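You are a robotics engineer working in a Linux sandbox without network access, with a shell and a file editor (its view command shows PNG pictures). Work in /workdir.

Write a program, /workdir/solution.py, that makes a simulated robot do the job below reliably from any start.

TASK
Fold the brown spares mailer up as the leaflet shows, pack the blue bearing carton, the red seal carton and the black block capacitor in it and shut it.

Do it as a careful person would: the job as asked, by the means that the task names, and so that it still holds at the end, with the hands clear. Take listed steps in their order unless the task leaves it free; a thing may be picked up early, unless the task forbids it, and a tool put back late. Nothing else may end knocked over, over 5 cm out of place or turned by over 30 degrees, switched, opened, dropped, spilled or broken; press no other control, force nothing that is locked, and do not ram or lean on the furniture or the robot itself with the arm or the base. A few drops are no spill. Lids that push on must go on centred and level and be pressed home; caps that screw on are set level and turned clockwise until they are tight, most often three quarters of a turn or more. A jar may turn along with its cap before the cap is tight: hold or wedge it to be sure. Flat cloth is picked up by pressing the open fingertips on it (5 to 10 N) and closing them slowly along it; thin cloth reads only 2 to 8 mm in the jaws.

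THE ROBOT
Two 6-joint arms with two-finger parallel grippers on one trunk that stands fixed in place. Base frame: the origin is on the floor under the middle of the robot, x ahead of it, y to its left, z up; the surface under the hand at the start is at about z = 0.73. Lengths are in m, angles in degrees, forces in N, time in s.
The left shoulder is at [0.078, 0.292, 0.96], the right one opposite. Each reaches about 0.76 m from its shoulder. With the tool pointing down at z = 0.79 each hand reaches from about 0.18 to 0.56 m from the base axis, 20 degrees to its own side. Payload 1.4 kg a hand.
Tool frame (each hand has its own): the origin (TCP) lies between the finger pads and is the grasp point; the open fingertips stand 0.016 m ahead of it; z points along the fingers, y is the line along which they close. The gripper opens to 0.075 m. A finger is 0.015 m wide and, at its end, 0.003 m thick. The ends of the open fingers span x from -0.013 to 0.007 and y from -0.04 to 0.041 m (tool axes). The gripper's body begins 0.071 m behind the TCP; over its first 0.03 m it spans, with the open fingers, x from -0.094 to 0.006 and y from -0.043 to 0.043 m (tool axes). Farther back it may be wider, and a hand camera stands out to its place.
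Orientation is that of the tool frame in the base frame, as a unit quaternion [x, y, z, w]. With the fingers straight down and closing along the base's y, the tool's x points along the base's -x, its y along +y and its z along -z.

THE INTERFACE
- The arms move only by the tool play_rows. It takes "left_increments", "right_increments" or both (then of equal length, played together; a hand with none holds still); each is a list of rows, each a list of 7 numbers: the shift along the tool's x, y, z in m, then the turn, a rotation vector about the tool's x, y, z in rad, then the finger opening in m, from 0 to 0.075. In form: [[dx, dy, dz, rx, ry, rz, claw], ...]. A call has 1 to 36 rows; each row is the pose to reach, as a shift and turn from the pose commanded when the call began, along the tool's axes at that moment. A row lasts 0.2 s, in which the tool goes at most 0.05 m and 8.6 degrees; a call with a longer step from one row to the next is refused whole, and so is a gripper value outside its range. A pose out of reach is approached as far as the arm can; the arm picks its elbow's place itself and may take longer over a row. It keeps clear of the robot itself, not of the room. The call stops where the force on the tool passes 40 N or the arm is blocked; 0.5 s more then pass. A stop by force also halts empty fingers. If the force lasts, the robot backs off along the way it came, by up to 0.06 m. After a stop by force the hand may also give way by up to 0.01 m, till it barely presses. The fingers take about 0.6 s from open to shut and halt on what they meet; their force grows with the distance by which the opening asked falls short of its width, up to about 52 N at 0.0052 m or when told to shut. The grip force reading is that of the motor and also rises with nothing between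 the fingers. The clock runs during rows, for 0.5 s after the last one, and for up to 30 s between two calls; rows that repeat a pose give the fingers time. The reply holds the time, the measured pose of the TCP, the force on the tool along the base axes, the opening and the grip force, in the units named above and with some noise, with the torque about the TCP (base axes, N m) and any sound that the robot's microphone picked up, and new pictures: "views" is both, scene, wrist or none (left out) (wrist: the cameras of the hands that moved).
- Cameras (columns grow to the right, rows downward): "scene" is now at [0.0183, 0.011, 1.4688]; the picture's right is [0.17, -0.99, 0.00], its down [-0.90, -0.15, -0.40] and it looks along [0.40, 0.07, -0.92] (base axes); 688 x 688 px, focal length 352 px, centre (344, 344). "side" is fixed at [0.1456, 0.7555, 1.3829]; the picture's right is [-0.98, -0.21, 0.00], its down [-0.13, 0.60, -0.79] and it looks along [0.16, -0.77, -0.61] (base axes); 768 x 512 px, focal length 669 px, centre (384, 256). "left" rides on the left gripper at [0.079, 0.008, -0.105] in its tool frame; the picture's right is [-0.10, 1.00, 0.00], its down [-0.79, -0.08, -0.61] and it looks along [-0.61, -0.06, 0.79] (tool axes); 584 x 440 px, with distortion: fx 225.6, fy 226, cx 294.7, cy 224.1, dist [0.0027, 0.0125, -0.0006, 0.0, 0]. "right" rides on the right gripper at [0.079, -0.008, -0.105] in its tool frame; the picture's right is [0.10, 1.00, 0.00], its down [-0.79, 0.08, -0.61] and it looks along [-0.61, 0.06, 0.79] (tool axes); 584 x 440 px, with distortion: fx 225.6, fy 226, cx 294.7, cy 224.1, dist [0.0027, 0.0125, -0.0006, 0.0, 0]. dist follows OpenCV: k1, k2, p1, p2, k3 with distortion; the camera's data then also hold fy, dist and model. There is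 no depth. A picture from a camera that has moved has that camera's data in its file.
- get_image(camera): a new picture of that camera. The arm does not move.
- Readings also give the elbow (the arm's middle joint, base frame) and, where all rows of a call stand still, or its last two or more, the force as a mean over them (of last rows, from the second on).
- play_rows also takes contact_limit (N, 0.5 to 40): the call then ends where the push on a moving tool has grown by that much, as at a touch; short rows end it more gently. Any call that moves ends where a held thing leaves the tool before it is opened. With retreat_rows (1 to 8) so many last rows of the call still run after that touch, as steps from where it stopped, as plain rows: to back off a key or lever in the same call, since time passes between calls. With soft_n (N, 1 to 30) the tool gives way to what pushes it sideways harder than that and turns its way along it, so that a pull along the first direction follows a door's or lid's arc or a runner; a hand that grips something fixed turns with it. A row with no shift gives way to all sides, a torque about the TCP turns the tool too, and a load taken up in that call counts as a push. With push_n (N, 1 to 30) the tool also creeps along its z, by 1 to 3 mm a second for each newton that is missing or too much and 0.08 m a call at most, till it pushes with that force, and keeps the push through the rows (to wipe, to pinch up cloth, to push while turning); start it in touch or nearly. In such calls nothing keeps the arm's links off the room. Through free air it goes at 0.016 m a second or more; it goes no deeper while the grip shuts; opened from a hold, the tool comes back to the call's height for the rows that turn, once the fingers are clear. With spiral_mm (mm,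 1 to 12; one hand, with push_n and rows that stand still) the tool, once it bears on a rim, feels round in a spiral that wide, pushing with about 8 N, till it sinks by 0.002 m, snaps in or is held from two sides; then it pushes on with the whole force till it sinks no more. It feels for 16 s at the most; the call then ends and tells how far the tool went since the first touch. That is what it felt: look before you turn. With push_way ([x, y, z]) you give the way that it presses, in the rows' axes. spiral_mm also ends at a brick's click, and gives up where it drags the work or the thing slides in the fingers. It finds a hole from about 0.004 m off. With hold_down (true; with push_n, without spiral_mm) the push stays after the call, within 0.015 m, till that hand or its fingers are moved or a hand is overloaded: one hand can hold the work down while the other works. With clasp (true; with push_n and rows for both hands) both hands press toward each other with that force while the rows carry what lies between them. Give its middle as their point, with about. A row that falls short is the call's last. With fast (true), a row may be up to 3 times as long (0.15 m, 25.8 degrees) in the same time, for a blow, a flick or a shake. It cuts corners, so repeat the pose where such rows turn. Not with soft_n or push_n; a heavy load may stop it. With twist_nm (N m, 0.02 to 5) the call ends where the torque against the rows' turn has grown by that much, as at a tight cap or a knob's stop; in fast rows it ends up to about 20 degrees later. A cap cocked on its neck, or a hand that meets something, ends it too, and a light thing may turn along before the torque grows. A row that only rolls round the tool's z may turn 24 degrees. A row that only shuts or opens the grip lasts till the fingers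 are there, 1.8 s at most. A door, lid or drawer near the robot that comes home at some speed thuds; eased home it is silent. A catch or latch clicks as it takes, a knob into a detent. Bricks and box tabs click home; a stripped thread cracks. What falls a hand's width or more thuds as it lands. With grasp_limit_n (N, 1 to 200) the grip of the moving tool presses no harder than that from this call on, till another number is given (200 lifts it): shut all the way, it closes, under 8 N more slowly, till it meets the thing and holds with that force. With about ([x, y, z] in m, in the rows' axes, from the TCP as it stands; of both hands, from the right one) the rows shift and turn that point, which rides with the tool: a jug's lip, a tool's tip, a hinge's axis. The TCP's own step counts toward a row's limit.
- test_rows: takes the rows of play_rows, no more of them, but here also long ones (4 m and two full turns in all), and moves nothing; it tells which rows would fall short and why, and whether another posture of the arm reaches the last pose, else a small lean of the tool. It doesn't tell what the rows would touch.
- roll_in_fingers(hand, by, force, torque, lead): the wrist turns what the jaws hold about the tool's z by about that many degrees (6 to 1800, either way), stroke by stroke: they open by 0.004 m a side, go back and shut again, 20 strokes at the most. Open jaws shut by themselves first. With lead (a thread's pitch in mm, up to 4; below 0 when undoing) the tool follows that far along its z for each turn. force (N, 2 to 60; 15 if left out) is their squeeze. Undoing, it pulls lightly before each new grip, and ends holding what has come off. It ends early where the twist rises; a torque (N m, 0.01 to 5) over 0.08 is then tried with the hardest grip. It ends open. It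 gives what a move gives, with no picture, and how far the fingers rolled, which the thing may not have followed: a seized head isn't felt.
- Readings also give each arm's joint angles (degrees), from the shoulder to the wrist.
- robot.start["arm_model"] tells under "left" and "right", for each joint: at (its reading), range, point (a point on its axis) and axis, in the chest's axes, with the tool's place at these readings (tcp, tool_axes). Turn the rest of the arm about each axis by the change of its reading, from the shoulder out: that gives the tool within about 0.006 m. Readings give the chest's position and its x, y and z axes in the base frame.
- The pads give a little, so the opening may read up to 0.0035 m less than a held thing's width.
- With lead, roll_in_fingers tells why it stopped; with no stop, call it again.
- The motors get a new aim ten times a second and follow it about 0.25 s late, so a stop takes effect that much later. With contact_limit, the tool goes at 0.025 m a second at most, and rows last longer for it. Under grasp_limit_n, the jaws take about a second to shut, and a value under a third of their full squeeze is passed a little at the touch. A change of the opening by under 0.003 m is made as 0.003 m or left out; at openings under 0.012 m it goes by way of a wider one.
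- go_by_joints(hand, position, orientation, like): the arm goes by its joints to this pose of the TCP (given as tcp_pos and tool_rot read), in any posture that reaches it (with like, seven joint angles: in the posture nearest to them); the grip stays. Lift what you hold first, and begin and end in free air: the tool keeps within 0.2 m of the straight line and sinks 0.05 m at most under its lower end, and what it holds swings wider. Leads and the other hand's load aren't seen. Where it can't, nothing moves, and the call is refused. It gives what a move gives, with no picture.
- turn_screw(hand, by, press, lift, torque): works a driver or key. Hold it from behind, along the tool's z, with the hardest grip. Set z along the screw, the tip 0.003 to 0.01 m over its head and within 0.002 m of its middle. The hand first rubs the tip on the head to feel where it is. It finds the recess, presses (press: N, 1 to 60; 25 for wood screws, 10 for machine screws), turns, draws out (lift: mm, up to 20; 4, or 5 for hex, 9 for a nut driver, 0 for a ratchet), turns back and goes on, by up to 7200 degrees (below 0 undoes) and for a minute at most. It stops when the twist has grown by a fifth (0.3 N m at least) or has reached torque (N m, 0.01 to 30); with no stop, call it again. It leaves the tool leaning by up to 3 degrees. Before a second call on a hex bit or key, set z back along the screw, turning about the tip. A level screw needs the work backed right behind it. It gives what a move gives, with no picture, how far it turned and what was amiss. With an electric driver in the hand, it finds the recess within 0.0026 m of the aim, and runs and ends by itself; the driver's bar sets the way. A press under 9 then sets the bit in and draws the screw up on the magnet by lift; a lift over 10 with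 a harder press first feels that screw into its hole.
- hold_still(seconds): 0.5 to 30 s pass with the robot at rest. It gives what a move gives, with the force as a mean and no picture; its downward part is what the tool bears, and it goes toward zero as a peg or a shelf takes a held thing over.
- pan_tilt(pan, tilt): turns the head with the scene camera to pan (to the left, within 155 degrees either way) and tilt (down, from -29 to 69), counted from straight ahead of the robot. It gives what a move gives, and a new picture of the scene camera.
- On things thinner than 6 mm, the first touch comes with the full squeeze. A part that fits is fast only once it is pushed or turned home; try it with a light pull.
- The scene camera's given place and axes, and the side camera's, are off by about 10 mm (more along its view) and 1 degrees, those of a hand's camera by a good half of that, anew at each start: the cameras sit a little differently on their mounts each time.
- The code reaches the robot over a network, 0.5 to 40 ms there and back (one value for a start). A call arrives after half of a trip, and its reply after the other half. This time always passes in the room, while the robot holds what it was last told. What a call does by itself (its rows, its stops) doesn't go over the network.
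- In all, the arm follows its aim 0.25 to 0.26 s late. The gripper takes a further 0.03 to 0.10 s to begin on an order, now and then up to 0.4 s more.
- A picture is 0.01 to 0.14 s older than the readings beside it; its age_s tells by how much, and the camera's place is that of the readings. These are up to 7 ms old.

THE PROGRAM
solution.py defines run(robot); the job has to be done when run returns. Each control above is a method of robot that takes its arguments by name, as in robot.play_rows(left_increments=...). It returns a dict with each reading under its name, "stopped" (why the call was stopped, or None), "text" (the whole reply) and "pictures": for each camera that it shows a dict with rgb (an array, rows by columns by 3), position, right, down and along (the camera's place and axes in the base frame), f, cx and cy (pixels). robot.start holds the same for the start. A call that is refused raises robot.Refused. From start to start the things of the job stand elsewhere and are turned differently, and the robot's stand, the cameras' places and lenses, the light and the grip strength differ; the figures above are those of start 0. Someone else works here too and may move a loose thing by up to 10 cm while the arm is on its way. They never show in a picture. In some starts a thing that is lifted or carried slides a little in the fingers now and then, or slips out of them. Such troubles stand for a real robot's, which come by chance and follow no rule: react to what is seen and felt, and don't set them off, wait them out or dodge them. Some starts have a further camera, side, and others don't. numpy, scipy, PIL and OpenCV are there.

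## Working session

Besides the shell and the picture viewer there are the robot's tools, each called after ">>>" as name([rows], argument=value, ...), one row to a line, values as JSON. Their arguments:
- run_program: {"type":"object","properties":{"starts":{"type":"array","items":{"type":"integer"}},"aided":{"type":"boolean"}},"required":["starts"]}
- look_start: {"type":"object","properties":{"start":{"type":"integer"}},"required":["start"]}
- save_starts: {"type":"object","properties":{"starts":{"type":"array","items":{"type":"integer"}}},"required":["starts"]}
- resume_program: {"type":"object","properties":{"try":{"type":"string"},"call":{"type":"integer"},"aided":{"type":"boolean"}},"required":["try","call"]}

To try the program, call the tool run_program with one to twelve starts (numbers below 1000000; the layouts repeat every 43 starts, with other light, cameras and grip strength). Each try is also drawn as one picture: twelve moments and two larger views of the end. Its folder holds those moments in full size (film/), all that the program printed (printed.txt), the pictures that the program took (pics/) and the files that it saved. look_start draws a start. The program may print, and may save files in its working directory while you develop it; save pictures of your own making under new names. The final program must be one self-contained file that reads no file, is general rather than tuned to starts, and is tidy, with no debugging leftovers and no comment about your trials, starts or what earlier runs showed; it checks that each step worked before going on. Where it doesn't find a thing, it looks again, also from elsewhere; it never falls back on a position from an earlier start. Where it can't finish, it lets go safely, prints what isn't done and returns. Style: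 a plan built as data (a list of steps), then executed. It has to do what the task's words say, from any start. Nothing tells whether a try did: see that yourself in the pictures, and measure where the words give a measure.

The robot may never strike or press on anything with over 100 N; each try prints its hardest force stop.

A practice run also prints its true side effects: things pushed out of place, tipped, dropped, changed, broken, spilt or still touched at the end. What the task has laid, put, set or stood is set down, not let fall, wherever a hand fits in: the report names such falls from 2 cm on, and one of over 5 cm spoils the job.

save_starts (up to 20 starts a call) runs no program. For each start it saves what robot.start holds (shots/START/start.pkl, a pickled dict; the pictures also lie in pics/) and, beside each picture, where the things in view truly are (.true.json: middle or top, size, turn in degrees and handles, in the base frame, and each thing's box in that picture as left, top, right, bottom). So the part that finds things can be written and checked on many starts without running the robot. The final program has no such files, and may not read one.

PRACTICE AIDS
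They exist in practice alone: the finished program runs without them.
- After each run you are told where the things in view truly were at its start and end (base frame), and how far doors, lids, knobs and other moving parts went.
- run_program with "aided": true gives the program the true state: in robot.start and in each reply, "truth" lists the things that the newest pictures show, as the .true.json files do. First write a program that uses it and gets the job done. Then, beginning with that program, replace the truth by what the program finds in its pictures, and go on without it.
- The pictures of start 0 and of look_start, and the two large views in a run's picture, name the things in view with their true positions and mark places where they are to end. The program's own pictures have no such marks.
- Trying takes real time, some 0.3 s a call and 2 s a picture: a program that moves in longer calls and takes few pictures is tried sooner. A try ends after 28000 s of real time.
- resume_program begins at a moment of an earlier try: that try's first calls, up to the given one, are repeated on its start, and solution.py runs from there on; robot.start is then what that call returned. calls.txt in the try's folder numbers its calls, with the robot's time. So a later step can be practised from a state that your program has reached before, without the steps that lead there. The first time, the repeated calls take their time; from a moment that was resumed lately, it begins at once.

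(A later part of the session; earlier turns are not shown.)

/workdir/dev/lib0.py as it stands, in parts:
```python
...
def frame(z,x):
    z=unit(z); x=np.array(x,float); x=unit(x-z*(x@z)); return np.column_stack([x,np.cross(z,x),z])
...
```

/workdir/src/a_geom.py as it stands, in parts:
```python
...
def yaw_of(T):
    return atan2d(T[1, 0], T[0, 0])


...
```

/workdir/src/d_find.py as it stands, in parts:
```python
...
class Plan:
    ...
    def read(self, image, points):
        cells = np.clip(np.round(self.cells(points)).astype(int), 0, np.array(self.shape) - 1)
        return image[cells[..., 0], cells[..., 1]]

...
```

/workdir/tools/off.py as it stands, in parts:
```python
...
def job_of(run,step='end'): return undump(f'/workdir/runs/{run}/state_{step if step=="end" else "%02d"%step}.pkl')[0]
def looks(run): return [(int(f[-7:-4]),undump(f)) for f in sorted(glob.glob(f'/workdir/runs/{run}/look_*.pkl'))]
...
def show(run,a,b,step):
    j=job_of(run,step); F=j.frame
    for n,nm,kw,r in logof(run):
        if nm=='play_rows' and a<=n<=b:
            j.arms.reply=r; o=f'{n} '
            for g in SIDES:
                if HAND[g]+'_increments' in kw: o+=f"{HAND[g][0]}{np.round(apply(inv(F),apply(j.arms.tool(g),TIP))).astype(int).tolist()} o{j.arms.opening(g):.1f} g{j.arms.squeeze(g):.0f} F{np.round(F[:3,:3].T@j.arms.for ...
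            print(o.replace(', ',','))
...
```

>>> run_program(starts=[8,35,58,82,4,42], aided=true)

```text
start 8: the program ran to its end; ended at 379 s after 277 calls; force stops 0; side effects: none; picture: runs/094_start8/film.png
truly, at the start (base frame, m): brown spares mailer middle [0.437, 0.112, 0.731], turned -111.0 degrees; blue bearing carton middle [0.62, 0.433, 0.738], turned -3.0 degrees; brown spares mailer inside top [0.441, 0.11, 0.733], turned -111.0 degrees; red seal carton middle [0.711, 0.324, 0.74], turned -41.0 degrees; black block capacitor middle [0.485, -0.167, 0.739], turned 155.0 degrees; brown spares mailer left front ear middle [0.402, 0.246, 0.731], turned to -0.0 degrees (shut 90.0, open 0.0); brown spares mailer left wall top middle [0.495, 0.261, 0.731], turned to -0.0 degrees (shut 90.0, open 0.0); brown spares mailer left inner wall middle [0.507, 0.292, 0.731], turned to -0.0 degrees (shut 90.0, open 0.0); brown spares mailer left outer wall middle [0.483, 0.228, 0.731], turned to -0.0 degrees (shut 90.0, open 0.0); brown spares mailer front wall middle [0.36, 0.141, 0.731], turned to 0.0 degrees (shut 90.0, open 0.0); brown spares mailer right inner wall middle [0.367, -0.069, 0.731], turned to -0.0 degrees (shut 90.0, open 0.0); brown spares mailer right front ear middle [0.321, 0.036, 0.731], turned to -0.0 degrees (shut 90.0, open 0.0); brown spares mailer right wall top middle [0.38, -0.038, 0.731], turned to -0.0 degrees (shut 90.0, open 0.0); brown spares mailer left back ear middle [0.554, 0.187, 0.731], turned to 0.0 degrees (shut 90.0, open 0.0); brown spares mailer right outer wall middle [0.392, -0.005, 0.731], turned to -0.0 degrees (shut 90.0, open 0.0); brown spares mailer back wall middle [0.515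, 0.081, 0.731], turned to -0.0 degrees (shut 90.0, open 0.0)
truly, at the end (base frame, m): brown spares mailer middle [0.377, 0.005, 0.732], turned -90.0 degrees; blue bearing carton middle [0.62, 0.433, 0.738], turned -3.0 degrees; brown spares mailer inside top [0.381, 0.005, 0.733], turned -90.0 degrees; red seal carton middle [0.514, 0.382, 0.74], turned 2.0 degrees; black block capacitor middle [0.515, -0.195, 0.739], turned -164.0 degrees; brown spares mailer right inner wall middle [0.378, -0.189, 0.732], turned to 0.0 degrees (shut 90.0, open 0.0); brown spares mailer left inner wall middle [0.377, 0.198, 0.732], turned to 0.0 degrees (shut 90.0, open 0.0); brown spares mailer right wall top middle [0.378, -0.155, 0.732], turned to -0.1 degrees (shut 90.0, open 0.0); brown spares mailer left wall top middle [0.377, 0.164, 0.732], turned to 0.0 degrees (shut 90.0, open 0.0); brown spares mailer left front ear middle [0.296, 0.117, 0.732], turned to 1.2 degrees (shut 90.0, open 0.0); brown spares mailer right front ear middle [0.296, -0.108, 0.732], turned to 0.1 degrees (shut 90.0, open 0.0); brown spares mailer right outer wall middle [0.378, -0.12, 0.732], turned to 0.0 degrees (shut 90.0, open 0.0); brown spares mailer left outer wall middle [0.377, 0.13, 0.732], turned to -0.0 degrees (shut 90.0, open 0.0); brown spares mailer right back ear middle [0.459, -0.108, 0.732], turned to 0.1 degrees (shut 90.0, open 0.0); brown spares mailer left back ear middle [0.459, 0.117, 0.732], turned to 0.0 degrees (shut 90.0, open 0.0); brown spares mailer front wall middle [0.295, 0.004, 0.731], turned to -0.0 degrees (shut 90.0, open 0.0)
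truly, parts that move: brown spares mailer left front ear turns from 90 (shut) to 0 (open) degrees: -0 at the start, -0 to 1.5 on the way, 1.2 at the end; brown spares mailer left wall top turns from 90 (shut) to 0 (open) degrees: -0 at the start, -0 to -0 on the way, 0 at the end; brown spares mailer left inner wall turns from 90 (shut) to 0 (open) degrees: -0 at the start, -0 to -0 on the way, 0 at the end; brown spares mailer left outer wall turns from 90 (shut) to 0 (open) degrees: -0 at the start, -0.1 to 0.1 on the way, -0 at the end; brown spares mailer front wall turns from 90 (shut) to 0 (open) degrees: 0 at the start, -7.3 to 9.9 on the way, -0 at the end; brown spares mailer right inner wall turns from 90 (shut) to 0 (open) degrees: -0 at the start, -0 to 0.1 on the way, 0 at the end; brown spares mailer right front ear turns from 90 (shut) to 0 (open) degrees: -0 at the start, -0 to 0.1 on the way, 0.1 at the end; brown spares mailer right wall top turns from 90 (shut) to 0 (open) degrees: -0 at the start, -0.1 to -0 on the way, -0.1 at the end
7 [94-142] FAIL 367,8,-93/341,11,-90,t1 front3/-2 :: raise the front wall: the fingers missed the front wall's edge
7 [149-173] FAIL 364,-0,-92/372,6,-90 front-0 :: raise the front wall: the blank was moved
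7 [179-228] FAIL 364,0,-92/351,-2,-92 front2/-0 :: raise the front wall: the fingers missed the front wall's edge
   [245] REACH right row 1 (row 1: the arm can't take that pose from this posture; short by 0.0 m and 6.0 degrees)
   [253] REACH right row 1 (row 1: the arm can't take that pose from this posture; short by 0.0 m and 6.0 degrees)
   [262] REACH right row 1 (row 1: the arm can't take that pose from this posture; short by 0.0 m and 8.0 degrees)
7 [235-268] FAIL 347,-7,-93/377,5,-90 front1/-0 feL6/1 :: raise the front wall: the fingers missed the front wall's edge
UNDONE ['raise the front wall']

start 35: the program ran to its end; ended at 604 s after 440 calls; force stops 0; side effects: none; picture: runs/094_start35/film.png
truly, at the start (base frame, m): brown spares mailer middle [0.461, 0.079, 0.731], turned -72.0 degrees; blue bearing carton middle [0.688, 0.344, 0.738], turned 25.0 degrees; brown spares mailer inside top [0.465, 0.08, 0.733], turned -72.0 degrees; red seal carton middle [0.497, 0.319, 0.74], turned 109.0 degrees; black block capacitor middle [0.634, -0.219, 0.739], turned -169.0 degrees; brown spares mailer right front ear middle [0.417, -0.053, 0.731], turned to -0.0 degrees (shut 90.0, open 0.0); large former block middle [0.42, 0.54, 0.736], turned -8.0 degrees; brown spares mailer front wall middle [0.382, 0.054, 0.731], turned to 0.0 degrees (shut 90.0, open 0.0); small former block middle [0.43, 0.64, 0.736], turned 8.0 degrees; brown spares mailer right outer wall middle [0.499, -0.04, 0.731], turned to -0.0 degrees (shut 90.0, open 0.0); brown spares mailer right wall top middle [0.509, -0.074, 0.731], turned to -0.0 degrees (shut 90.0, open 0.0); brown spares mailer right inner wall middle [0.519, -0.106, 0.731], turned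 to -0.0 degrees (shut 90.0, open 0.0); brown spares mailer left front ear middle [0.349, 0.161, 0.731], turned to -0.0 degrees (shut 90.0, open 0.0); steel clamp collar middle [0.545, 0.555, 0.735], turned -90.0 degrees; brown spares mailer right back ear middle [0.573, -0.004, 0.731], turned to 0.0 degrees (shut 90.0, open 0.0); brown spares mailer back wall middle [0.54, 0.104, 0.731], turned to -0.0 degrees (shut 90.0, open 0.0)
truly, at the end (base frame, m): brown spares mailer middle [0.379, -0.011, 0.731], turned -89.0 degrees; blue bearing carton middle [0.381, 0.031, 0.741], turned 2.0 degrees; brown spares mailer inside top [0.383, -0.011, 0.733], turned -89.0 degrees; red seal carton middle [0.381, -0.014, 0.743], turned 86.0 degrees; black block capacitor middle [0.383, -0.063, 0.742], turned -179.0 degrees; brown spares mailer right wall top middle [0.381, -0.102, 0.795], turned to 81.0 degrees (shut 90.0, open 0.0); brown spares mailer left wall top middle [0.378, 0.079, 0.795], turned to 80.2 degrees (shut 90.0, open 0.0); brown spares mailer right front ear middle [0.352, -0.102, 0.762], turned to 89.5 degrees (shut 90.0, open 0.0); brown spares mailer left front ear middle [0.349, 0.078, 0.762], turned to 89.5 degrees (shut 90.0, open 0.0); brown spares mailer right outer wall middle [0.381, -0.105, 0.763], turned to 89.6 degrees (shut 90.0, open 0.0); brown spares mailer left outer wall middle [0.378, 0.082, 0.763], turned to 89.6 degrees (shut 90.0, open 0.0); brown spares mailer right inner wall middle [0.381, -0.098, 0.765], turned to 98.3 degrees (shut 90.0, open 0.0); brown spares mailer left inner wall middle [0.378, 0.075, 0.765], turned to 99.0 degrees (shut 90.0, open 0.0); brown spares mailer right lid wing middle [0.382, -0.088, 0.77], turned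 to 103.2 degrees (shut 90.0, open 0.0); brown spares mailer left lid wing middle [0.38, 0.067, 0.769], turned to 99.1 degrees (shut 90.0, open 0.0); brown spares mailer left back ear middle [0.406, 0.079, 0.761], turned to 89.5 degrees (shut 90.0, open 0.0)
truly, parts that move: brown spares mailer right front ear turns from 90 (shut) to 0 (open) degrees: -0 at the start, -0 to 172 on the way, 89.5 at the end; brown spares mailer front wall turns from 90 (shut) to 0 (open) degrees: 0 at the start, -26.4 to 91.7 on the way, 89.2 at the end; brown spares mailer right outer wall turns from 90 (shut) to 0 (open) degrees: -0 at the start, -0.1 to 90.3 on the way, 89.6 at the end; brown spares mailer right wall top turns from 90 (shut) to 0 (open) degrees: -0 at the start, -0.1 to 98.4 on the way, 81 at the end; brown spares mailer right inner wall turns from 90 (shut) to 0 (open) degrees: -0 at the start, -0 to 111 on the way, 98.3 at the end; brown spares mailer left front ear turns from 90 (shut) to 0 (open) degrees: -0 at the start, -0 to 172 on the way, 89.5 at the end; brown spares mailer right back ear turns from 90 (shut) to 0 (open) degrees: 0 at the start, 0 to 170.7 on the way, 89.5 at the end; brown spares mailer back wall turns from 90 (shut) to 0 (open) degrees: -0 at the start, -0 to 138.8 on the way, 91.2 at the end
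   [240] STOP row 2 (right hand): the held thing left the tool; the command
   [246] heard click
   [287] heard click
17 [258] roll the left side w: 383,1,-90/390,-8,-93 iR85/98
   [327] STOP row 5 (left hand): the held thing left the tool; the commande
20 [317-332] FAIL 384,0,-91/392,-8,-94 lid-3 :: pack the red seal carton: the red seal carton slipped out
27 [421] crease the lid: 387,-5,-89/394,-14,-91 lid14 tuck78/77 wL100/99 wR104/104 tR75/81 iR78/98
   [430] entering: lid72 tuck112  l38.9[1,-2,3] r45.4[0,0,1]
   [432] down: lid90 tuck90  l74.9[0,2,3] r45.4[-1,-1,-1]
28 [427] shut the lid: 371,-3,-87/379,-11,-89 lid90 tL86/80 tR74/81 iR78/98
UNDONE []

start 58: the program ran to its end; ended at 600 s after 435 calls; force stops 0; side effects: none; picture: runs/094_start58/film.png
truly, at the start (base frame, m): brown spares mailer middle [0.435, -0.141, 0.731], turned -131.0 degrees; blue bearing carton middle [0.668, 0.012, 0.738], turned 7.0 degrees; brown spares mailer inside top [0.438, -0.143, 0.733], turned -131.0 degrees; red seal carton middle [0.475, 0.2, 0.74], turned -75.0 degrees; black block capacitor middle [0.521, -0.442, 0.739], turned 116.0 degrees; small former block middle [0.43, 0.49, 0.736], turned 8.0 degrees; large former block middle [0.42, 0.39, 0.736], turned -8.0 degrees; brown spares mailer right front ear middle [0.299, -0.173, 0.731], turned to -0.0 degrees (shut 90.0, open 0.0); steel clamp collar middle [0.545, 0.405, 0.735], turned -90.0 degrees; brown spares mailer right outer wall middle [0.353, -0.235, 0.731], turned to -0.0 degrees (shut 90.0, open 0.0); brown spares mailer right wall top middle [0.33, -0.262, 0.731], turned to -0.0 degrees (shut 90.0, open 0.0); medium former block middle [0.58, 0.495, 0.736], turned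 0.0 degrees; brown spares mailer front wall middle [0.372, -0.087, 0.731], turned to 0.0 degrees (shut 90.0, open 0.0); brown spares mailer right inner wall middle [0.308, -0.287, 0.731], turned to -0.0 degrees (shut 90.0, open 0.0); brown spares mailer right back ear middle [0.423, -0.279, 0.731], turned to 0.0 degrees (shut 90.0, open 0.0); brass wing nut middle [0.62, 0.38, 0.744], turned -65.0 degrees
truly, at the end (base frame, m): brown spares mailer middle [0.38, -0.003, 0.731], turned -87.0 degrees; blue bearing carton middle [0.376, 0.041, 0.741], turned 1.0 degrees; brown spares mailer inside top [0.384, -0.003, 0.733], turned -87.0 degrees; red seal carton middle [0.383, -0.008, 0.743], turned -91.0 degrees; black block capacitor middle [0.386, -0.055, 0.742], turned -179.0 degrees; brown spares mailer right wall top middle [0.384, -0.093, 0.795], turned to 80.9 degrees (shut 90.0, open 0.0); brown spares mailer left wall top middle [0.375, 0.087, 0.795], turned to 80.0 degrees (shut 90.0, open 0.0); brown spares mailer right front ear middle [0.354, -0.095, 0.762], turned to 89.5 degrees (shut 90.0, open 0.0); brown spares mailer left front ear middle [0.346, 0.085, 0.762], turned to 89.5 degrees (shut 90.0, open 0.0); brown spares mailer right outer wall middle [0.384, -0.097, 0.763], turned to 89.6 degrees (shut 90.0, open 0.0); brown spares mailer left outer wall middle [0.375, 0.09, 0.763], turned to 89.6 degrees (shut 90.0, open 0.0); brown spares mailer right inner wall middle [0.384, -0.09, 0.765], turned to 98.3 degrees (shut 90.0, open 0.0); brown spares mailer left inner wall middle [0.376, 0.083, 0.765], turned to 99.2 degrees (shut 90.0, open 0.0); brown spares mailer right lid wing middle [0.384, -0.08, 0.77], turned to 103.2 degrees (shut 90.0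, open 0.0); brown spares mailer left lid wing middle [0.377, 0.075, 0.77], turned to 99.0 degrees (shut 90.0, open 0.0); large former block middle [0.42, 0.39, 0.736], turned -8.0 degrees
truly, parts that move: brown spares mailer right front ear turns from 90 (shut) to 0 (open) degrees: -0 at the start, -0 to 172 on the way, 89.5 at the end; brown spares mailer right outer wall turns from 90 (shut) to 0 (open) degrees: -0 at the start, -0 to 90.3 on the way, 89.6 at the end; brown spares mailer right wall top turns from 90 (shut) to 0 (open) degrees: -0 at the start, -0.1 to 98.8 on the way, 80.9 at the end; brown spares mailer front wall turns from 90 (shut) to 0 (open) degrees: 0 at the start, -27.2 to 91.4 on the way, 89.2 at the end; brown spares mailer right inner wall turns from 90 (shut) to 0 (open) degrees: -0 at the start, -0 to 111 on the way, 98.3 at the end; brown spares mailer right back ear turns from 90 (shut) to 0 (open) degrees: 0 at the start, 0 to 171.9 on the way, 89.4 at the end; brown spares mailer right lid wing turns from 90 (shut) to 0 (open) degrees: 0 at the start, -1.1 to 172 on the way, 103.2 at the end; brown spares mailer back wall turns from 90 (shut) to 0 (open) degrees: -0 at the start, -0 to 138.9 on the way, 91.2 at the end
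   [151] STOP row 1 (right hand): the held thing left the tool; the command
   [224] REACH left  row 1 (row 1: the arm can't take that pose from this posture; short by 0.0 m and 3.0 degrees)
   [252] STOP row 3 (right hand): the held thing left the tool; the command
   [273] heard click
   [296] STOP row 2 (left hand): the held thing left the tool; the commande
   [303] heard click
17 [286] roll the left side w: 381,1,-90/383,1,-90 tL72/80 iL91/100
27 [416] crease the lid: 389,-4,-90/389,-4,-89 lid13 tuck84 wL98/99 iL94/99 wR102/104 oR95/90 iR88/98
   [425] entering: lid70 tuck115  l40.5[0,-2,6] r45.3[-1,0,-1]
   [427] down: lid91 tuck89  l75.0[1,2,3] r45.3[0,0,0]
28 [422] shut the lid: 379,-4,-88/380,-3,-87 lid92 iL93/99 iR89/98
UNDONE []

start 82: the program ran to its end; ended at 586 s after 427 calls; force stops 0; side effects: none; picture: runs/094_start82/film.png
truly, at the start (base frame, m): brown spares mailer middle [0.472, -0.137, 0.731], turned -92.0 degrees; blue bearing carton middle [0.622, 0.195, 0.738], turned 92.0 degrees; brown spares mailer inside top [0.476, -0.137, 0.733], turned -92.0 degrees; red seal carton middle [0.685, 0.038, 0.74], turned 64.0 degrees; black block capacitor middle [0.337, -0.322, 0.739], turned -13.0 degrees; brown spares mailer right front ear middle [0.386, -0.246, 0.731], turned to -0.0 degrees (shut 90.0, open 0.0); brown spares mailer front wall middle [0.389, -0.133, 0.731], turned to 0.0 degrees (shut 90.0, open 0.0); brown spares mailer right outer wall middle [0.467, -0.262, 0.731], turned to -0.0 degrees (shut 90.0, open 0.0); brown spares mailer right wall top middle [0.466, -0.296, 0.731], turned to -0.0 degrees (shut 90.0, open 0.0); brown spares mailer right inner wall middle [0.464, -0.33, 0.731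], turned to -0.0 degrees (shut 90.0, open 0.0); large former block middle [0.42, 0.39, 0.736], turned -8.0 degrees; small former block middle [0.43, 0.49, 0.736], turned 8.0 degrees; brown spares mailer right back ear middle [0.549, -0.252, 0.731], turned to 0.0 degrees (shut 90.0, open 0.0); brown spares mailer left front ear middle [0.395, -0.021, 0.731], turned to -0.0 degrees (shut 90.0, open 0.0); brown spares mailer back wall middle [0.555, -0.14, 0.731], turned to -0.0 degrees (shut 90.0, open 0.0); brown spares mailer left outer wall middle [0.477, -0.012, 0.731], turned to -0.0 degrees (shut 90.0, open 0.0)
truly, at the end (base frame, m): brown spares mailer middle [0.382, -0.014, 0.731], turned -89.0 degrees; blue bearing carton middle [0.381, 0.03, 0.741], turned 91.0 degrees; brown spares mailer inside top [0.386, -0.014, 0.733], turned -89.0 degrees; red seal carton middle [0.381, -0.018, 0.743], turned 89.0 degrees; black block capacitor middle [0.381, -0.065, 0.742], turned 1.0 degrees; brown spares mailer right wall top middle [0.384, -0.104, 0.795], turned to 80.9 degrees (shut 90.0, open 0.0); brown spares mailer left wall top middle [0.381, 0.076, 0.795], turned to 80.2 degrees (shut 90.0, open 0.0); brown spares mailer right front ear middle [0.355, -0.105, 0.762], turned to 89.5 degrees (shut 90.0, open 0.0); brown spares mailer left front ear middle [0.351, 0.076, 0.762], turned to 89.5 degrees (shut 90.0, open 0.0); brown spares mailer right outer wall middle [0.384, -0.107, 0.763], turned to 89.6 degrees (shut 90.0, open 0.0); brown spares mailer right inner wall middle [0.384, -0.1, 0.765], turned to 98.3 degrees (shut 90.0, open 0.0); brown spares mailer left outer wall middle [0.381, 0.08, 0.763], turned to 89.6 degrees (shut 90.0, open 0.0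); brown spares mailer right lid wing middle [0.385, -0.091, 0.77], turned to 103.2 degrees (shut 90.0, open 0.0); large former block middle [0.42, 0.39, 0.736], turned -8.0 degrees; brown spares mailer left inner wall middle [0.381, 0.072, 0.765], turned to 99.1 degrees (shut 90.0, open 0.0); brown spares mailer left lid wing middle [0.382, 0.065, 0.769], turned to 98.6 degrees (shut 90.0, open 0.0)
truly, parts that move: brown spares mailer right front ear turns from 90 (shut) to 0 (open) degrees: -0 at the start, -0 to 172 on the way, 89.5 at the end; brown spares mailer front wall turns from 90 (shut) to 0 (open) degrees: 0 at the start, -27.7 to 91.7 on the way, 89.2 at the end; brown spares mailer right outer wall turns from 90 (shut) to 0 (open) degrees: -0 at the start, -0 to 90.3 on the way, 89.6 at the end; brown spares mailer right wall top turns from 90 (shut) to 0 (open) degrees: -0 at the start, -0.1 to 98.8 on the way, 80.9 at the end; brown spares mailer right inner wall turns from 90 (shut) to 0 (open) degrees: -0 at the start, -0 to 110.3 on the way, 98.3 at the end; brown spares mailer right back ear turns from 90 (shut) to 0 (open) degrees: 0 at the start, 0 to 168.8 on the way, 89.5 at the end; brown spares mailer left front ear turns from 90 (shut) to 0 (open) degrees: -0 at the start, -0 to 172 on the way, 89.5 at the end; brown spares mailer back wall turns from 90 (shut) to 0 (open) degrees: -0 at the start, -0.1 to 139.1 on the way, 91.2 at the end
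   [149] STOP row 1 (right hand): the held thing left the tool; the command
   [257] heard click
   [289] heard click
17 [270] roll the left side w: 383,-0,-90/389,-7,-92 lid-7/-2 tL75/80 iL93/100
27 [408] crease the lid: 386,-8,-90/390,-14,-90 lid13 tuck83 wL98/99 wR102/104 tR91/81
   [417] entering: lid71 tuck115  l39.9[0,0,4] r45.3[0,-1,1]
   [419] down: lid90 tuck90  l75.0[-1,0,4] r45.3[0,0,-1]
28 [414] shut the lid: 377,-9,-88/382,-14,-89 lid92 tL86/80 tR91/81
UNDONE []

start 4: the program ran to its end; ended at 624 s after 457 calls; force stops 1, the hardest at 41 N; side effects: none; picture: runs/094_start4/film.png
truly, at the start (base frame, m): brown spares mailer middle [0.472, 0.034, 0.731], turned 43.0 degrees; blue bearing carton middle [0.61, 0.291, 0.738], turned 53.0 degrees; brown spares mailer inside top [0.469, 0.037, 0.733], turned 43.0 degrees; red seal carton middle [0.694, 0.228, 0.74], turned 86.0 degrees; black block capacitor middle [0.423, -0.204, 0.739], turned 61.0 degrees; brown spares mailer left inner wall middle [0.329, -0.097, 0.731], turned to -0.0 degrees (shut 90.0, open 0.0); brown spares mailer left wall top middle [0.354, -0.074, 0.731], turned to -0.0 degrees (shut 90.0, open 0.0); brown spares mailer lid middle [0.361, 0.155, 0.731], turned to -0.0 degrees (shut 90.0, open 0.0); brown spares mailer tuck flap middle [0.308, 0.213, 0.731], turned to -0.0 degrees (shut 90.0, open 0.0); brown spares mailer left outer wall middle [0.38, -0.05, 0.731], turned to -0.0 degrees (shut 90.0, open 0.0); brown spares mailer right lid wing middle [0.438, 0.226, 0.731], turned to 0.0 degrees (shut 90.0, open 0.0); brown spares mailer left back ear middle [0.334, 0.018, 0.731], turned to 0.0 degrees (shut 90.0, open 0.0); brown spares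 mailer back wall middle [0.416, 0.096, 0.731], turned to -0.0 degrees (shut 90.0, open 0.0); brown spares mailer left front ear middle [0.444, -0.102, 0.731], turned to -0.0 degrees (shut 90.0, open 0.0); brown spares mailer left lid wing middle [0.284, 0.084, 0.731], turned to -0.0 degrees (shut 90.0, open 0.0); brown spares mailer right back ear middle [0.5, 0.17, 0.731], turned to 0.0 degrees (shut 90.0, open 0.0)
truly, at the end (base frame, m): brown spares mailer middle [0.385, 0.004, 0.731], turned -86.0 degrees; blue bearing carton middle [0.384, 0.048, 0.741], turned 93.0 degrees; brown spares mailer inside top [0.389, 0.004, 0.733], turned -86.0 degrees; red seal carton middle [0.383, -0.001, 0.743], turned 92.0 degrees; brown spares mailer right wall top middle [0.391, -0.086, 0.795], turned to 80.4 degrees (shut 90.0, open 0.0); brown spares mailer left wall top middle [0.379, 0.094, 0.795], turned to 80.6 degrees (shut 90.0, open 0.0); brown spares mailer right front ear middle [0.361, -0.088, 0.762], turned to 89.5 degrees (shut 90.0, open 0.0); brown spares mailer right outer wall middle [0.391, -0.089, 0.763], turned to 89.6 degrees (shut 90.0, open 0.0); brown spares mailer left front ear middle [0.35, 0.092, 0.762], turned to 89.5 degrees (shut 90.0, open 0.0); brown spares mailer right inner wall middle [0.39, -0.082, 0.765], turned to 98.9 degrees (shut 90.0, open 0.0); brown spares mailer left outer wall middle [0.379, 0.097, 0.763], turned to 89.6 degrees (shut 90.0, open 0.0); brown spares mailer right lid wing middle [0.391, -0.073, 0.77], turned to 102.9 degrees (shut 90.0, open 0.0); brown spares mailer left inner wall middle [0.379, 0.09, 0.765], turned to 98.7 degrees (shut 90.0, open 0.0); brown spares mailer left lid wing middle [0.381, 0.082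, 0.77], turned to 98.9 degrees (shut 90.0, open 0.0); brown spares mailer right back ear middle [0.419, -0.084, 0.761], turned to 89.5 degrees (shut 90.0, open 0.0); brown spares mailer left back ear middle [0.407, 0.096, 0.761], turned to 89.5 degrees (shut 90.0, open 0.0)
truly, parts that move: brown spares mailer left inner wall turns from 90 (shut) to 0 (open) degrees: -0 at the start, -0 to 110.8 on the way, 98.7 at the end; brown spares mailer left wall top turns from 90 (shut) to 0 (open) degrees: -0 at the start, -0.1 to 98.8 on the way, 80.6 at the end; brown spares mailer lid turns from 90 (shut) to 0 (open) degrees: -0 at the start, -8.6 to 91.4 on the way, 91.4 at the end; brown spares mailer tuck flap turns from 90 (shut) to 0 (open) degrees: -0 at the start, -0 to 152 on the way, 88.2 at the end; brown spares mailer left outer wall turns from 90 (shut) to 0 (open) degrees: -0 at the start, -4.2 to 90 on the way, 89.6 at the end; brown spares mailer right lid wing turns from 90 (shut) to 0 (open) degrees: 0 at the start, -1.4 to 172 on the way, 102.9 at the end; brown spares mailer left back ear turns from 90 (shut) to 0 (open) degrees: 0 at the start, -0.2 to 169.8 on the way, 89.5 at the end; brown spares mailer back wall turns from 90 (shut) to 0 (open) degrees: -0 at the start, -2.2 to 138.8 on the way, 91.2 at the end
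   [78] STOP row 5 (left hand): the force on the tool passed its limit at 
6 [56-83] FAIL 466,24,41/390,10,-30 :: square the blank: stopped in row 5 (left hand): the force on the tool passed its limit at 41 N (the readings are from after the stop); the commanded pose is now the measured one
   [180] STOP row 4 (right hand): the held thing left the tool; the command
   [184] STOP row 1 (right hand): the held thing left the tool; the command
   [294] heard click
   [322] STOP row 2 (left hand): the held thing left the tool; the commande
   [324] STOP ft hand): the held thing left the tool; the commanded pose is
   [327] heard click
17 [306] roll the left side w: 383,1,-90/388,9,-88 tL73/81 iL92/100
27 [438] crease the lid: 389,-6,-90/394,3,-88 lid15 tuck80 wL98/99 tL88/81 wR103/104 tR91/80
   [447] entering: lid70 tuck114  l40.3[1,-1,4] r45.2[0,-1,0]
   [449] down: lid90 tuck90  l74.9[-1,1,3] r45.2[0,-1,-1]
28 [444] shut the lid: 379,-5,-88/385,4,-86 lid81 tL88/81 tR91/80
UNDONE []

start 42: the program ran to its end; ended at 630 s after 452 calls; force stops 1, the hardest at 40 N; side effects: none; picture: runs/094_start42/film.png
truly, at the start (base frame, m): brown spares mailer middle [0.444, -0.011, 0.731], turned -133.0 degrees; blue bearing carton middle [0.447, 0.301, 0.738], turned -174.0 degrees; brown spares mailer inside top [0.447, -0.014, 0.733], turned -133.0 degrees; red seal carton middle [0.557, 0.287, 0.74], turned -11.0 degrees; black block capacitor middle [0.503, -0.345, 0.739], turned 94.0 degrees; brown spares mailer right inner wall middle [0.311, -0.152, 0.731], turned to -0.0 degrees (shut 90.0, open 0.0); brown spares mailer right wall top middle [0.334, -0.127, 0.731], turned to -0.0 degrees (shut 90.0, open 0.0); brown spares mailer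 right outer wall middle [0.358, -0.102, 0.731], turned to -0.0 degrees (shut 90.0, open 0.0); brown spares mailer right front ear middle [0.307, -0.037, 0.731], turned to -0.0 degrees (shut 90.0, open 0.0); brown spares mailer right back ear middle [0.426, -0.149, 0.731], turned to 0.0 degrees (shut 90.0, open 0.0); large former block middle [0.42, 0.49, 0.736], turned -8.0 degrees; brown spares mailer front wall middle [0.384, 0.046, 0.731], turned to 0.0 degrees (shut 90.0, open 0.0); brown spares mailer right lid wing middle [0.491, -0.2, 0.731], turned to 0.0 degrees (shut 90.0, open 0.0); brown spares mailer back wall middle [0.504, -0.068, 0.731], turned to -0.0 degrees (shut 90.0, open 0.0); small former block middle [0.43, 0.59, 0.736], turned 8.0 degrees; brown spares mailer lid middle [0.564, -0.124, 0.731], turned to -0.0 degrees (shut 90.0, open 0.0)
truly, at the end (base frame, m): brown spares mailer middle [0.38, -0.014, 0.731], turned -90.0 degrees; blue bearing carton middle [0.384, 0.03, 0.741], turned 180.0 degrees; brown spares mailer inside top [0.384, -0.015, 0.733], turned -90.0 degrees; red seal carton middle [0.382, -0.019, 0.743], turned -3.0 degrees; black block capacitor middle [0.38, -0.064, 0.742], turned 179.0 degrees; brown spares mailer right wall top middle [0.38, -0.105, 0.795], turned to 80.3 degrees (shut 90.0, open 0.0); brown spares mailer left wall top middle [0.38, 0.076, 0.795], turned to 80.5 degrees (shut 90.0, open 0.0); brown spares mailer right front ear middle [0.351, -0.105, 0.762], turned to 89.5 degrees (shut 90.0, open 0.0); brown spares mailer left front ear middle [0.351, 0.076, 0.762], turned to 89.5 degrees (shut 90.0, open 0.0); brown spares mailer right outer wall middle [0.38, -0.108, 0.763], turned to 89.6 degrees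 (shut 90.0, open 0.0); brown spares mailer left outer wall middle [0.38, 0.079, 0.763], turned to 89.6 degrees (shut 90.0, open 0.0); brown spares mailer right inner wall middle [0.38, -0.101, 0.765], turned to 98.9 degrees (shut 90.0, open 0.0); brown spares mailer left inner wall middle [0.38, 0.072, 0.765], turned to 98.7 degrees (shut 90.0, open 0.0); brown spares mailer right lid wing middle [0.381, -0.091, 0.77], turned to 103.2 degrees (shut 90.0, open 0.0); brown spares mailer left lid wing middle [0.381, 0.064, 0.77], turned to 98.8 degrees (shut 90.0, open 0.0); brown spares mailer left back ear middle [0.408, 0.076, 0.761], turned to 89.5 degrees (shut 90.0, open 0.0)
truly, parts that move: brown spares mailer right inner wall turns from 90 (shut) to 0 (open) degrees: -0 at the start, -0 to 111.3 on the way, 98.9 at the end; brown spares mailer right wall top turns from 90 (shut) to 0 (open) degrees: -0 at the start, -0.1 to 98.9 on the way, 80.3 at the end; brown spares mailer right outer wall turns from 90 (shut) to 0 (open) degrees: -0 at the start, -0 to 90.3 on the way, 89.6 at the end; brown spares mailer right front ear turns from 90 (shut) to 0 (open) degrees: -0 at the start, -0 to 172 on the way, 89.5 at the end; brown spares mailer right back ear turns from 90 (shut) to 0 (open) degrees: 0 at the start, 0 to 171.2 on the way, 89.4 at the end; brown spares mailer front wall turns from 90 (shut) to 0 (open) degrees: 0 at the start, -27.3 to 91.6 on the way, 89.2 at the end; brown spares mailer right lid wing turns from 90 (shut) to 0 (open) degrees: 0 at the start, -0.5 to 172 on the way, 103.2 at the end; brown spares mailer back wall turns from 90 (shut) to 0 (open) degrees: -0 at the start, -0 to 138.6 on the way, 91.2 at the end
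   [142] STOP row 2 (right hand): the force on the tool passed its limit at
   [143] STOP ght hand): the held thing left the tool; the commanded pose i
   [238] STOP row 2 (right hand): the held thing left the tool; the command
   [252] heard click
   [274] STOP row 2 (left hand): the held thing left the tool; the commande
   [286] heard click
17 [264] roll the left side w: 382,2,-90/381,-9,-92 iL91/100
   [328] STOP row 11 (left hand): the held thing left the tool; the command
20 [319-333] FAIL 385,2,-91/385,-9,-93 lid-2/-2 tL86/80 iL94/99 :: pack the red seal carton: the red seal carton slipped out
   [420] REACH left  row 1 (row 1: the arm can't take that pose from this posture; short by 0.0 m and 3.0 degrees)
27 [433] crease the lid: 389,-5,-91/389,-16,-93 lid16 tuck82/81 wL96/99 tL94/80 wR104/104 tR91/80
   [442] entering: lid71 tuck114  l40.4[1,-1,4] r45.2[0,-1,0]
   [444] down: lid90 tuck90  l75.0[0,2,4] r45.2[1,0,0]
28 [439] shut the lid: 381,-5,-88/380,-14,-90 lid93 tL94/80 tR90/80
UNDONE []
```

```bash
cd /workdir; cat > /tmp/t.py <<'E'
exec(open('/workdir/tools/off.py').read())
show('094_start8',94,142,7)
j=job_of('094_start8',7); print(j.frame[:3,3],yaw_of(j.frame)); c=j.arms.calibration; print(c.joints,c.mounts)
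for n,d in looks('094_start8'):
    m=d['truth'].get('m'); print(n,d['step'][:12],d['caller'],d['frame'][:2,3],round(yaw_of(d['frame']),1),m and (np.array(m['centre'][:2])*1e3,m['yaw']))
E
python /tmp/t.py
```

```text
95 l[-71,-82,75] o75.0 g0 F[0,0,0] r[73,-83,75] o75.0 g0 F[0,0,0] 
99 r[70,-84,10] o75.0 g0 F[-1,2,0] 
100 r[70,-84,8] o75.0 g0 F[0,0,1] 
101 r[70,-84,7] o75.0 g0 F[1,-2,6] 
102 r[73,-85,5] o75.0 g0 F[0,-2,15] 
103 r[74,-84,5] o67.2 g7 F[0,0,10] 
104 r[74,-84,8] o66.9 g6 F[-1,-1,12] 
105 r[74,-83,10] o66.7 g6 F[-1,-1,9] 
106 r[75,-80,12] o50.4 g0 F[-2,1,6] 
107 l[-72,-81,11] o75.0 g0 F[-1,-1,0] 
108 l[-72,-84,11] o75.0 g0 F[0,0,0] 
109 l[-72,-84,11] o75.0 g0 F[0,1,0] 
110 l[-72,-84,9] o75.0 g0 F[0,0,1] 
111 l[-72,-84,8] o75.0 g0 F[-1,1,0] 
112 l[-72,-84,7] o75.0 g0 F[1,0,2] 
113 l[-73,-84,6] o74.7 g0 F[-2,-3,6] 
114 l[-74,-84,5] o74.7 g0 F[1,-2,16] 
115 l[-74,-78,4] o0.0 g18 F[1,1,11] 
116 l[-76,-106,7] o74.1 g0 F[-1,-8,30] 
117 l[-74,-107,11] o75.0 g0 F[0,0,1] 
118 l[-71,-83,16] o75.0 g0 F[-1,0,-1] 
119 l[-71,-81,12] o75.0 g0 F[0,1,1] 
120 l[-72,-84,10] o75.0 g0 F[0,0,0] 
121 l[-72,-84,9] o75.0 g0 F[0,-1,1] 
122 l[-71,-84,8] o75.0 g0 F[0,0,1] 
123 l[-71,-85,6] o75.0 g0 F[0,0,2] 
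124 l[-71,-85,6] o74.7 g0 F[-1,-3,9] 
125 l[-74,-84,4] o74.7 g0 F[0,-2,16] 
126 l[-73,-81,4] o0.0 g4 F[1,0,16] 
127 l[-75,-111,6] o73.8 g0 F[0,-9,31] 
128 l[-72,-112,12] o75.0 g0 F[1,0,2] 
129 l[-73,-83,13] o75.0 g0 F[0,-1,0] 
130 l[-72,-83,11] o75.0 g0 F[0,0,0] 
131 l[-72,-84,10] o75.0 g0 F[0,0,0] 
132 l[-71,-84,8] o75.0 g0 F[0,-1,1] 
133 l[-71,-84,6] o75.0 g0 F[-1,-1,1] 
134 l[-70,-84,6] o75.0 g0 F[0,0,6] 
135 l[-73,-84,4] o75.0 g0 F[0,-1,17] 
136 l[-73,-83,4] o0.0 g31 F[-1,-1,16] 
137 l[-73,-72,4] o74.7 g0 F[1,2,8] 
138 l[-73,-71,7] o75.0 g0 F[-1,0,0] 
139 l[-72,-83,13] o75.0 g0 F[0,0,0] 
[367.7   7.3 730. ] -93.28465862684854
{-1: array([ 2.6, -1.2,  0.2, -1.1,  2.5,  0.6]), 1: array([-1.8, -1. ,  0.8,  2.9,  0.3,  3. ])} {0: array([-8.9,  1.5, -8.2,  0. ,  0.4,  1.6]), -1: array([ 4.1, -0.9,  2.9, -0.2,  0.2, -0.1]), 1: array([  1.8,  -7.4, -13.2,   0. ,  -0.5,   0. ])}
36 find the par find_parts [433.6 101.7] -113.2 (array([437., 112.]), -111.0)
40 find the par find_parts [433.6 101.7] -113.2 (array([437., 112.]), -111.0)
42 move the red take [433.6 101.7] -113.2 (array([437., 112.]), -111.0)
44 move the red take [433.6 101.7] -113.2 (array([437., 112.]), -111.0)
54 move the bla take [433.6 101.7] -113.2 (array([437., 112.]), -111.0)
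66 square the b find_flat [433.6 101.7] -113.2 (array([437., 112.]), -111.0)
82 square the b find_flat [433.6 102.3] -113.2 (array([377.,  27.]), -94.0)
94 square the b find_flat [370.3  20.6] -96.2 (array([375.,  14.]), -91.0)
98 raise the fr locate [367.7   7.3] -93.3 (array([375.,  14.]), -91.0)
142 raise the fr action [366.8   8.1] -93.3 (array([341.,  11.]), -90.0)
153 raise the fr locate [366.8   8.1] -93.3 (array([343.,  11.]), -90.0)
157 raise the fr find_flat [334.9   6.6] -91.9 (array([343.,  11.]), -90.0)
170 raise the fr find_flat [335.1   5.4] -91.8 (array([372.,   6.]), -90.0)
173 raise the fr action [363.9  -0.1] -92.2 (array([372.,   6.]), -90.0)
183 raise the fr locate [363.9  -0.1] -92.2 (array([372.,   6.]), -90.0)
228 raise the fr action [364.   0.] -92.3 (array([351.,  -2.]), -92.0)
239 raise the fr locate [364.   0.] -92.3 (array([355.,  -2.]), -91.0)
268 raise the fr action [346.9  -7.1] -93.4 (array([377.,   5.]), -90.0)
277 raise the fr run [346.9  -7.1] -93.4 (array([377.,   5.]), -90.0)
```

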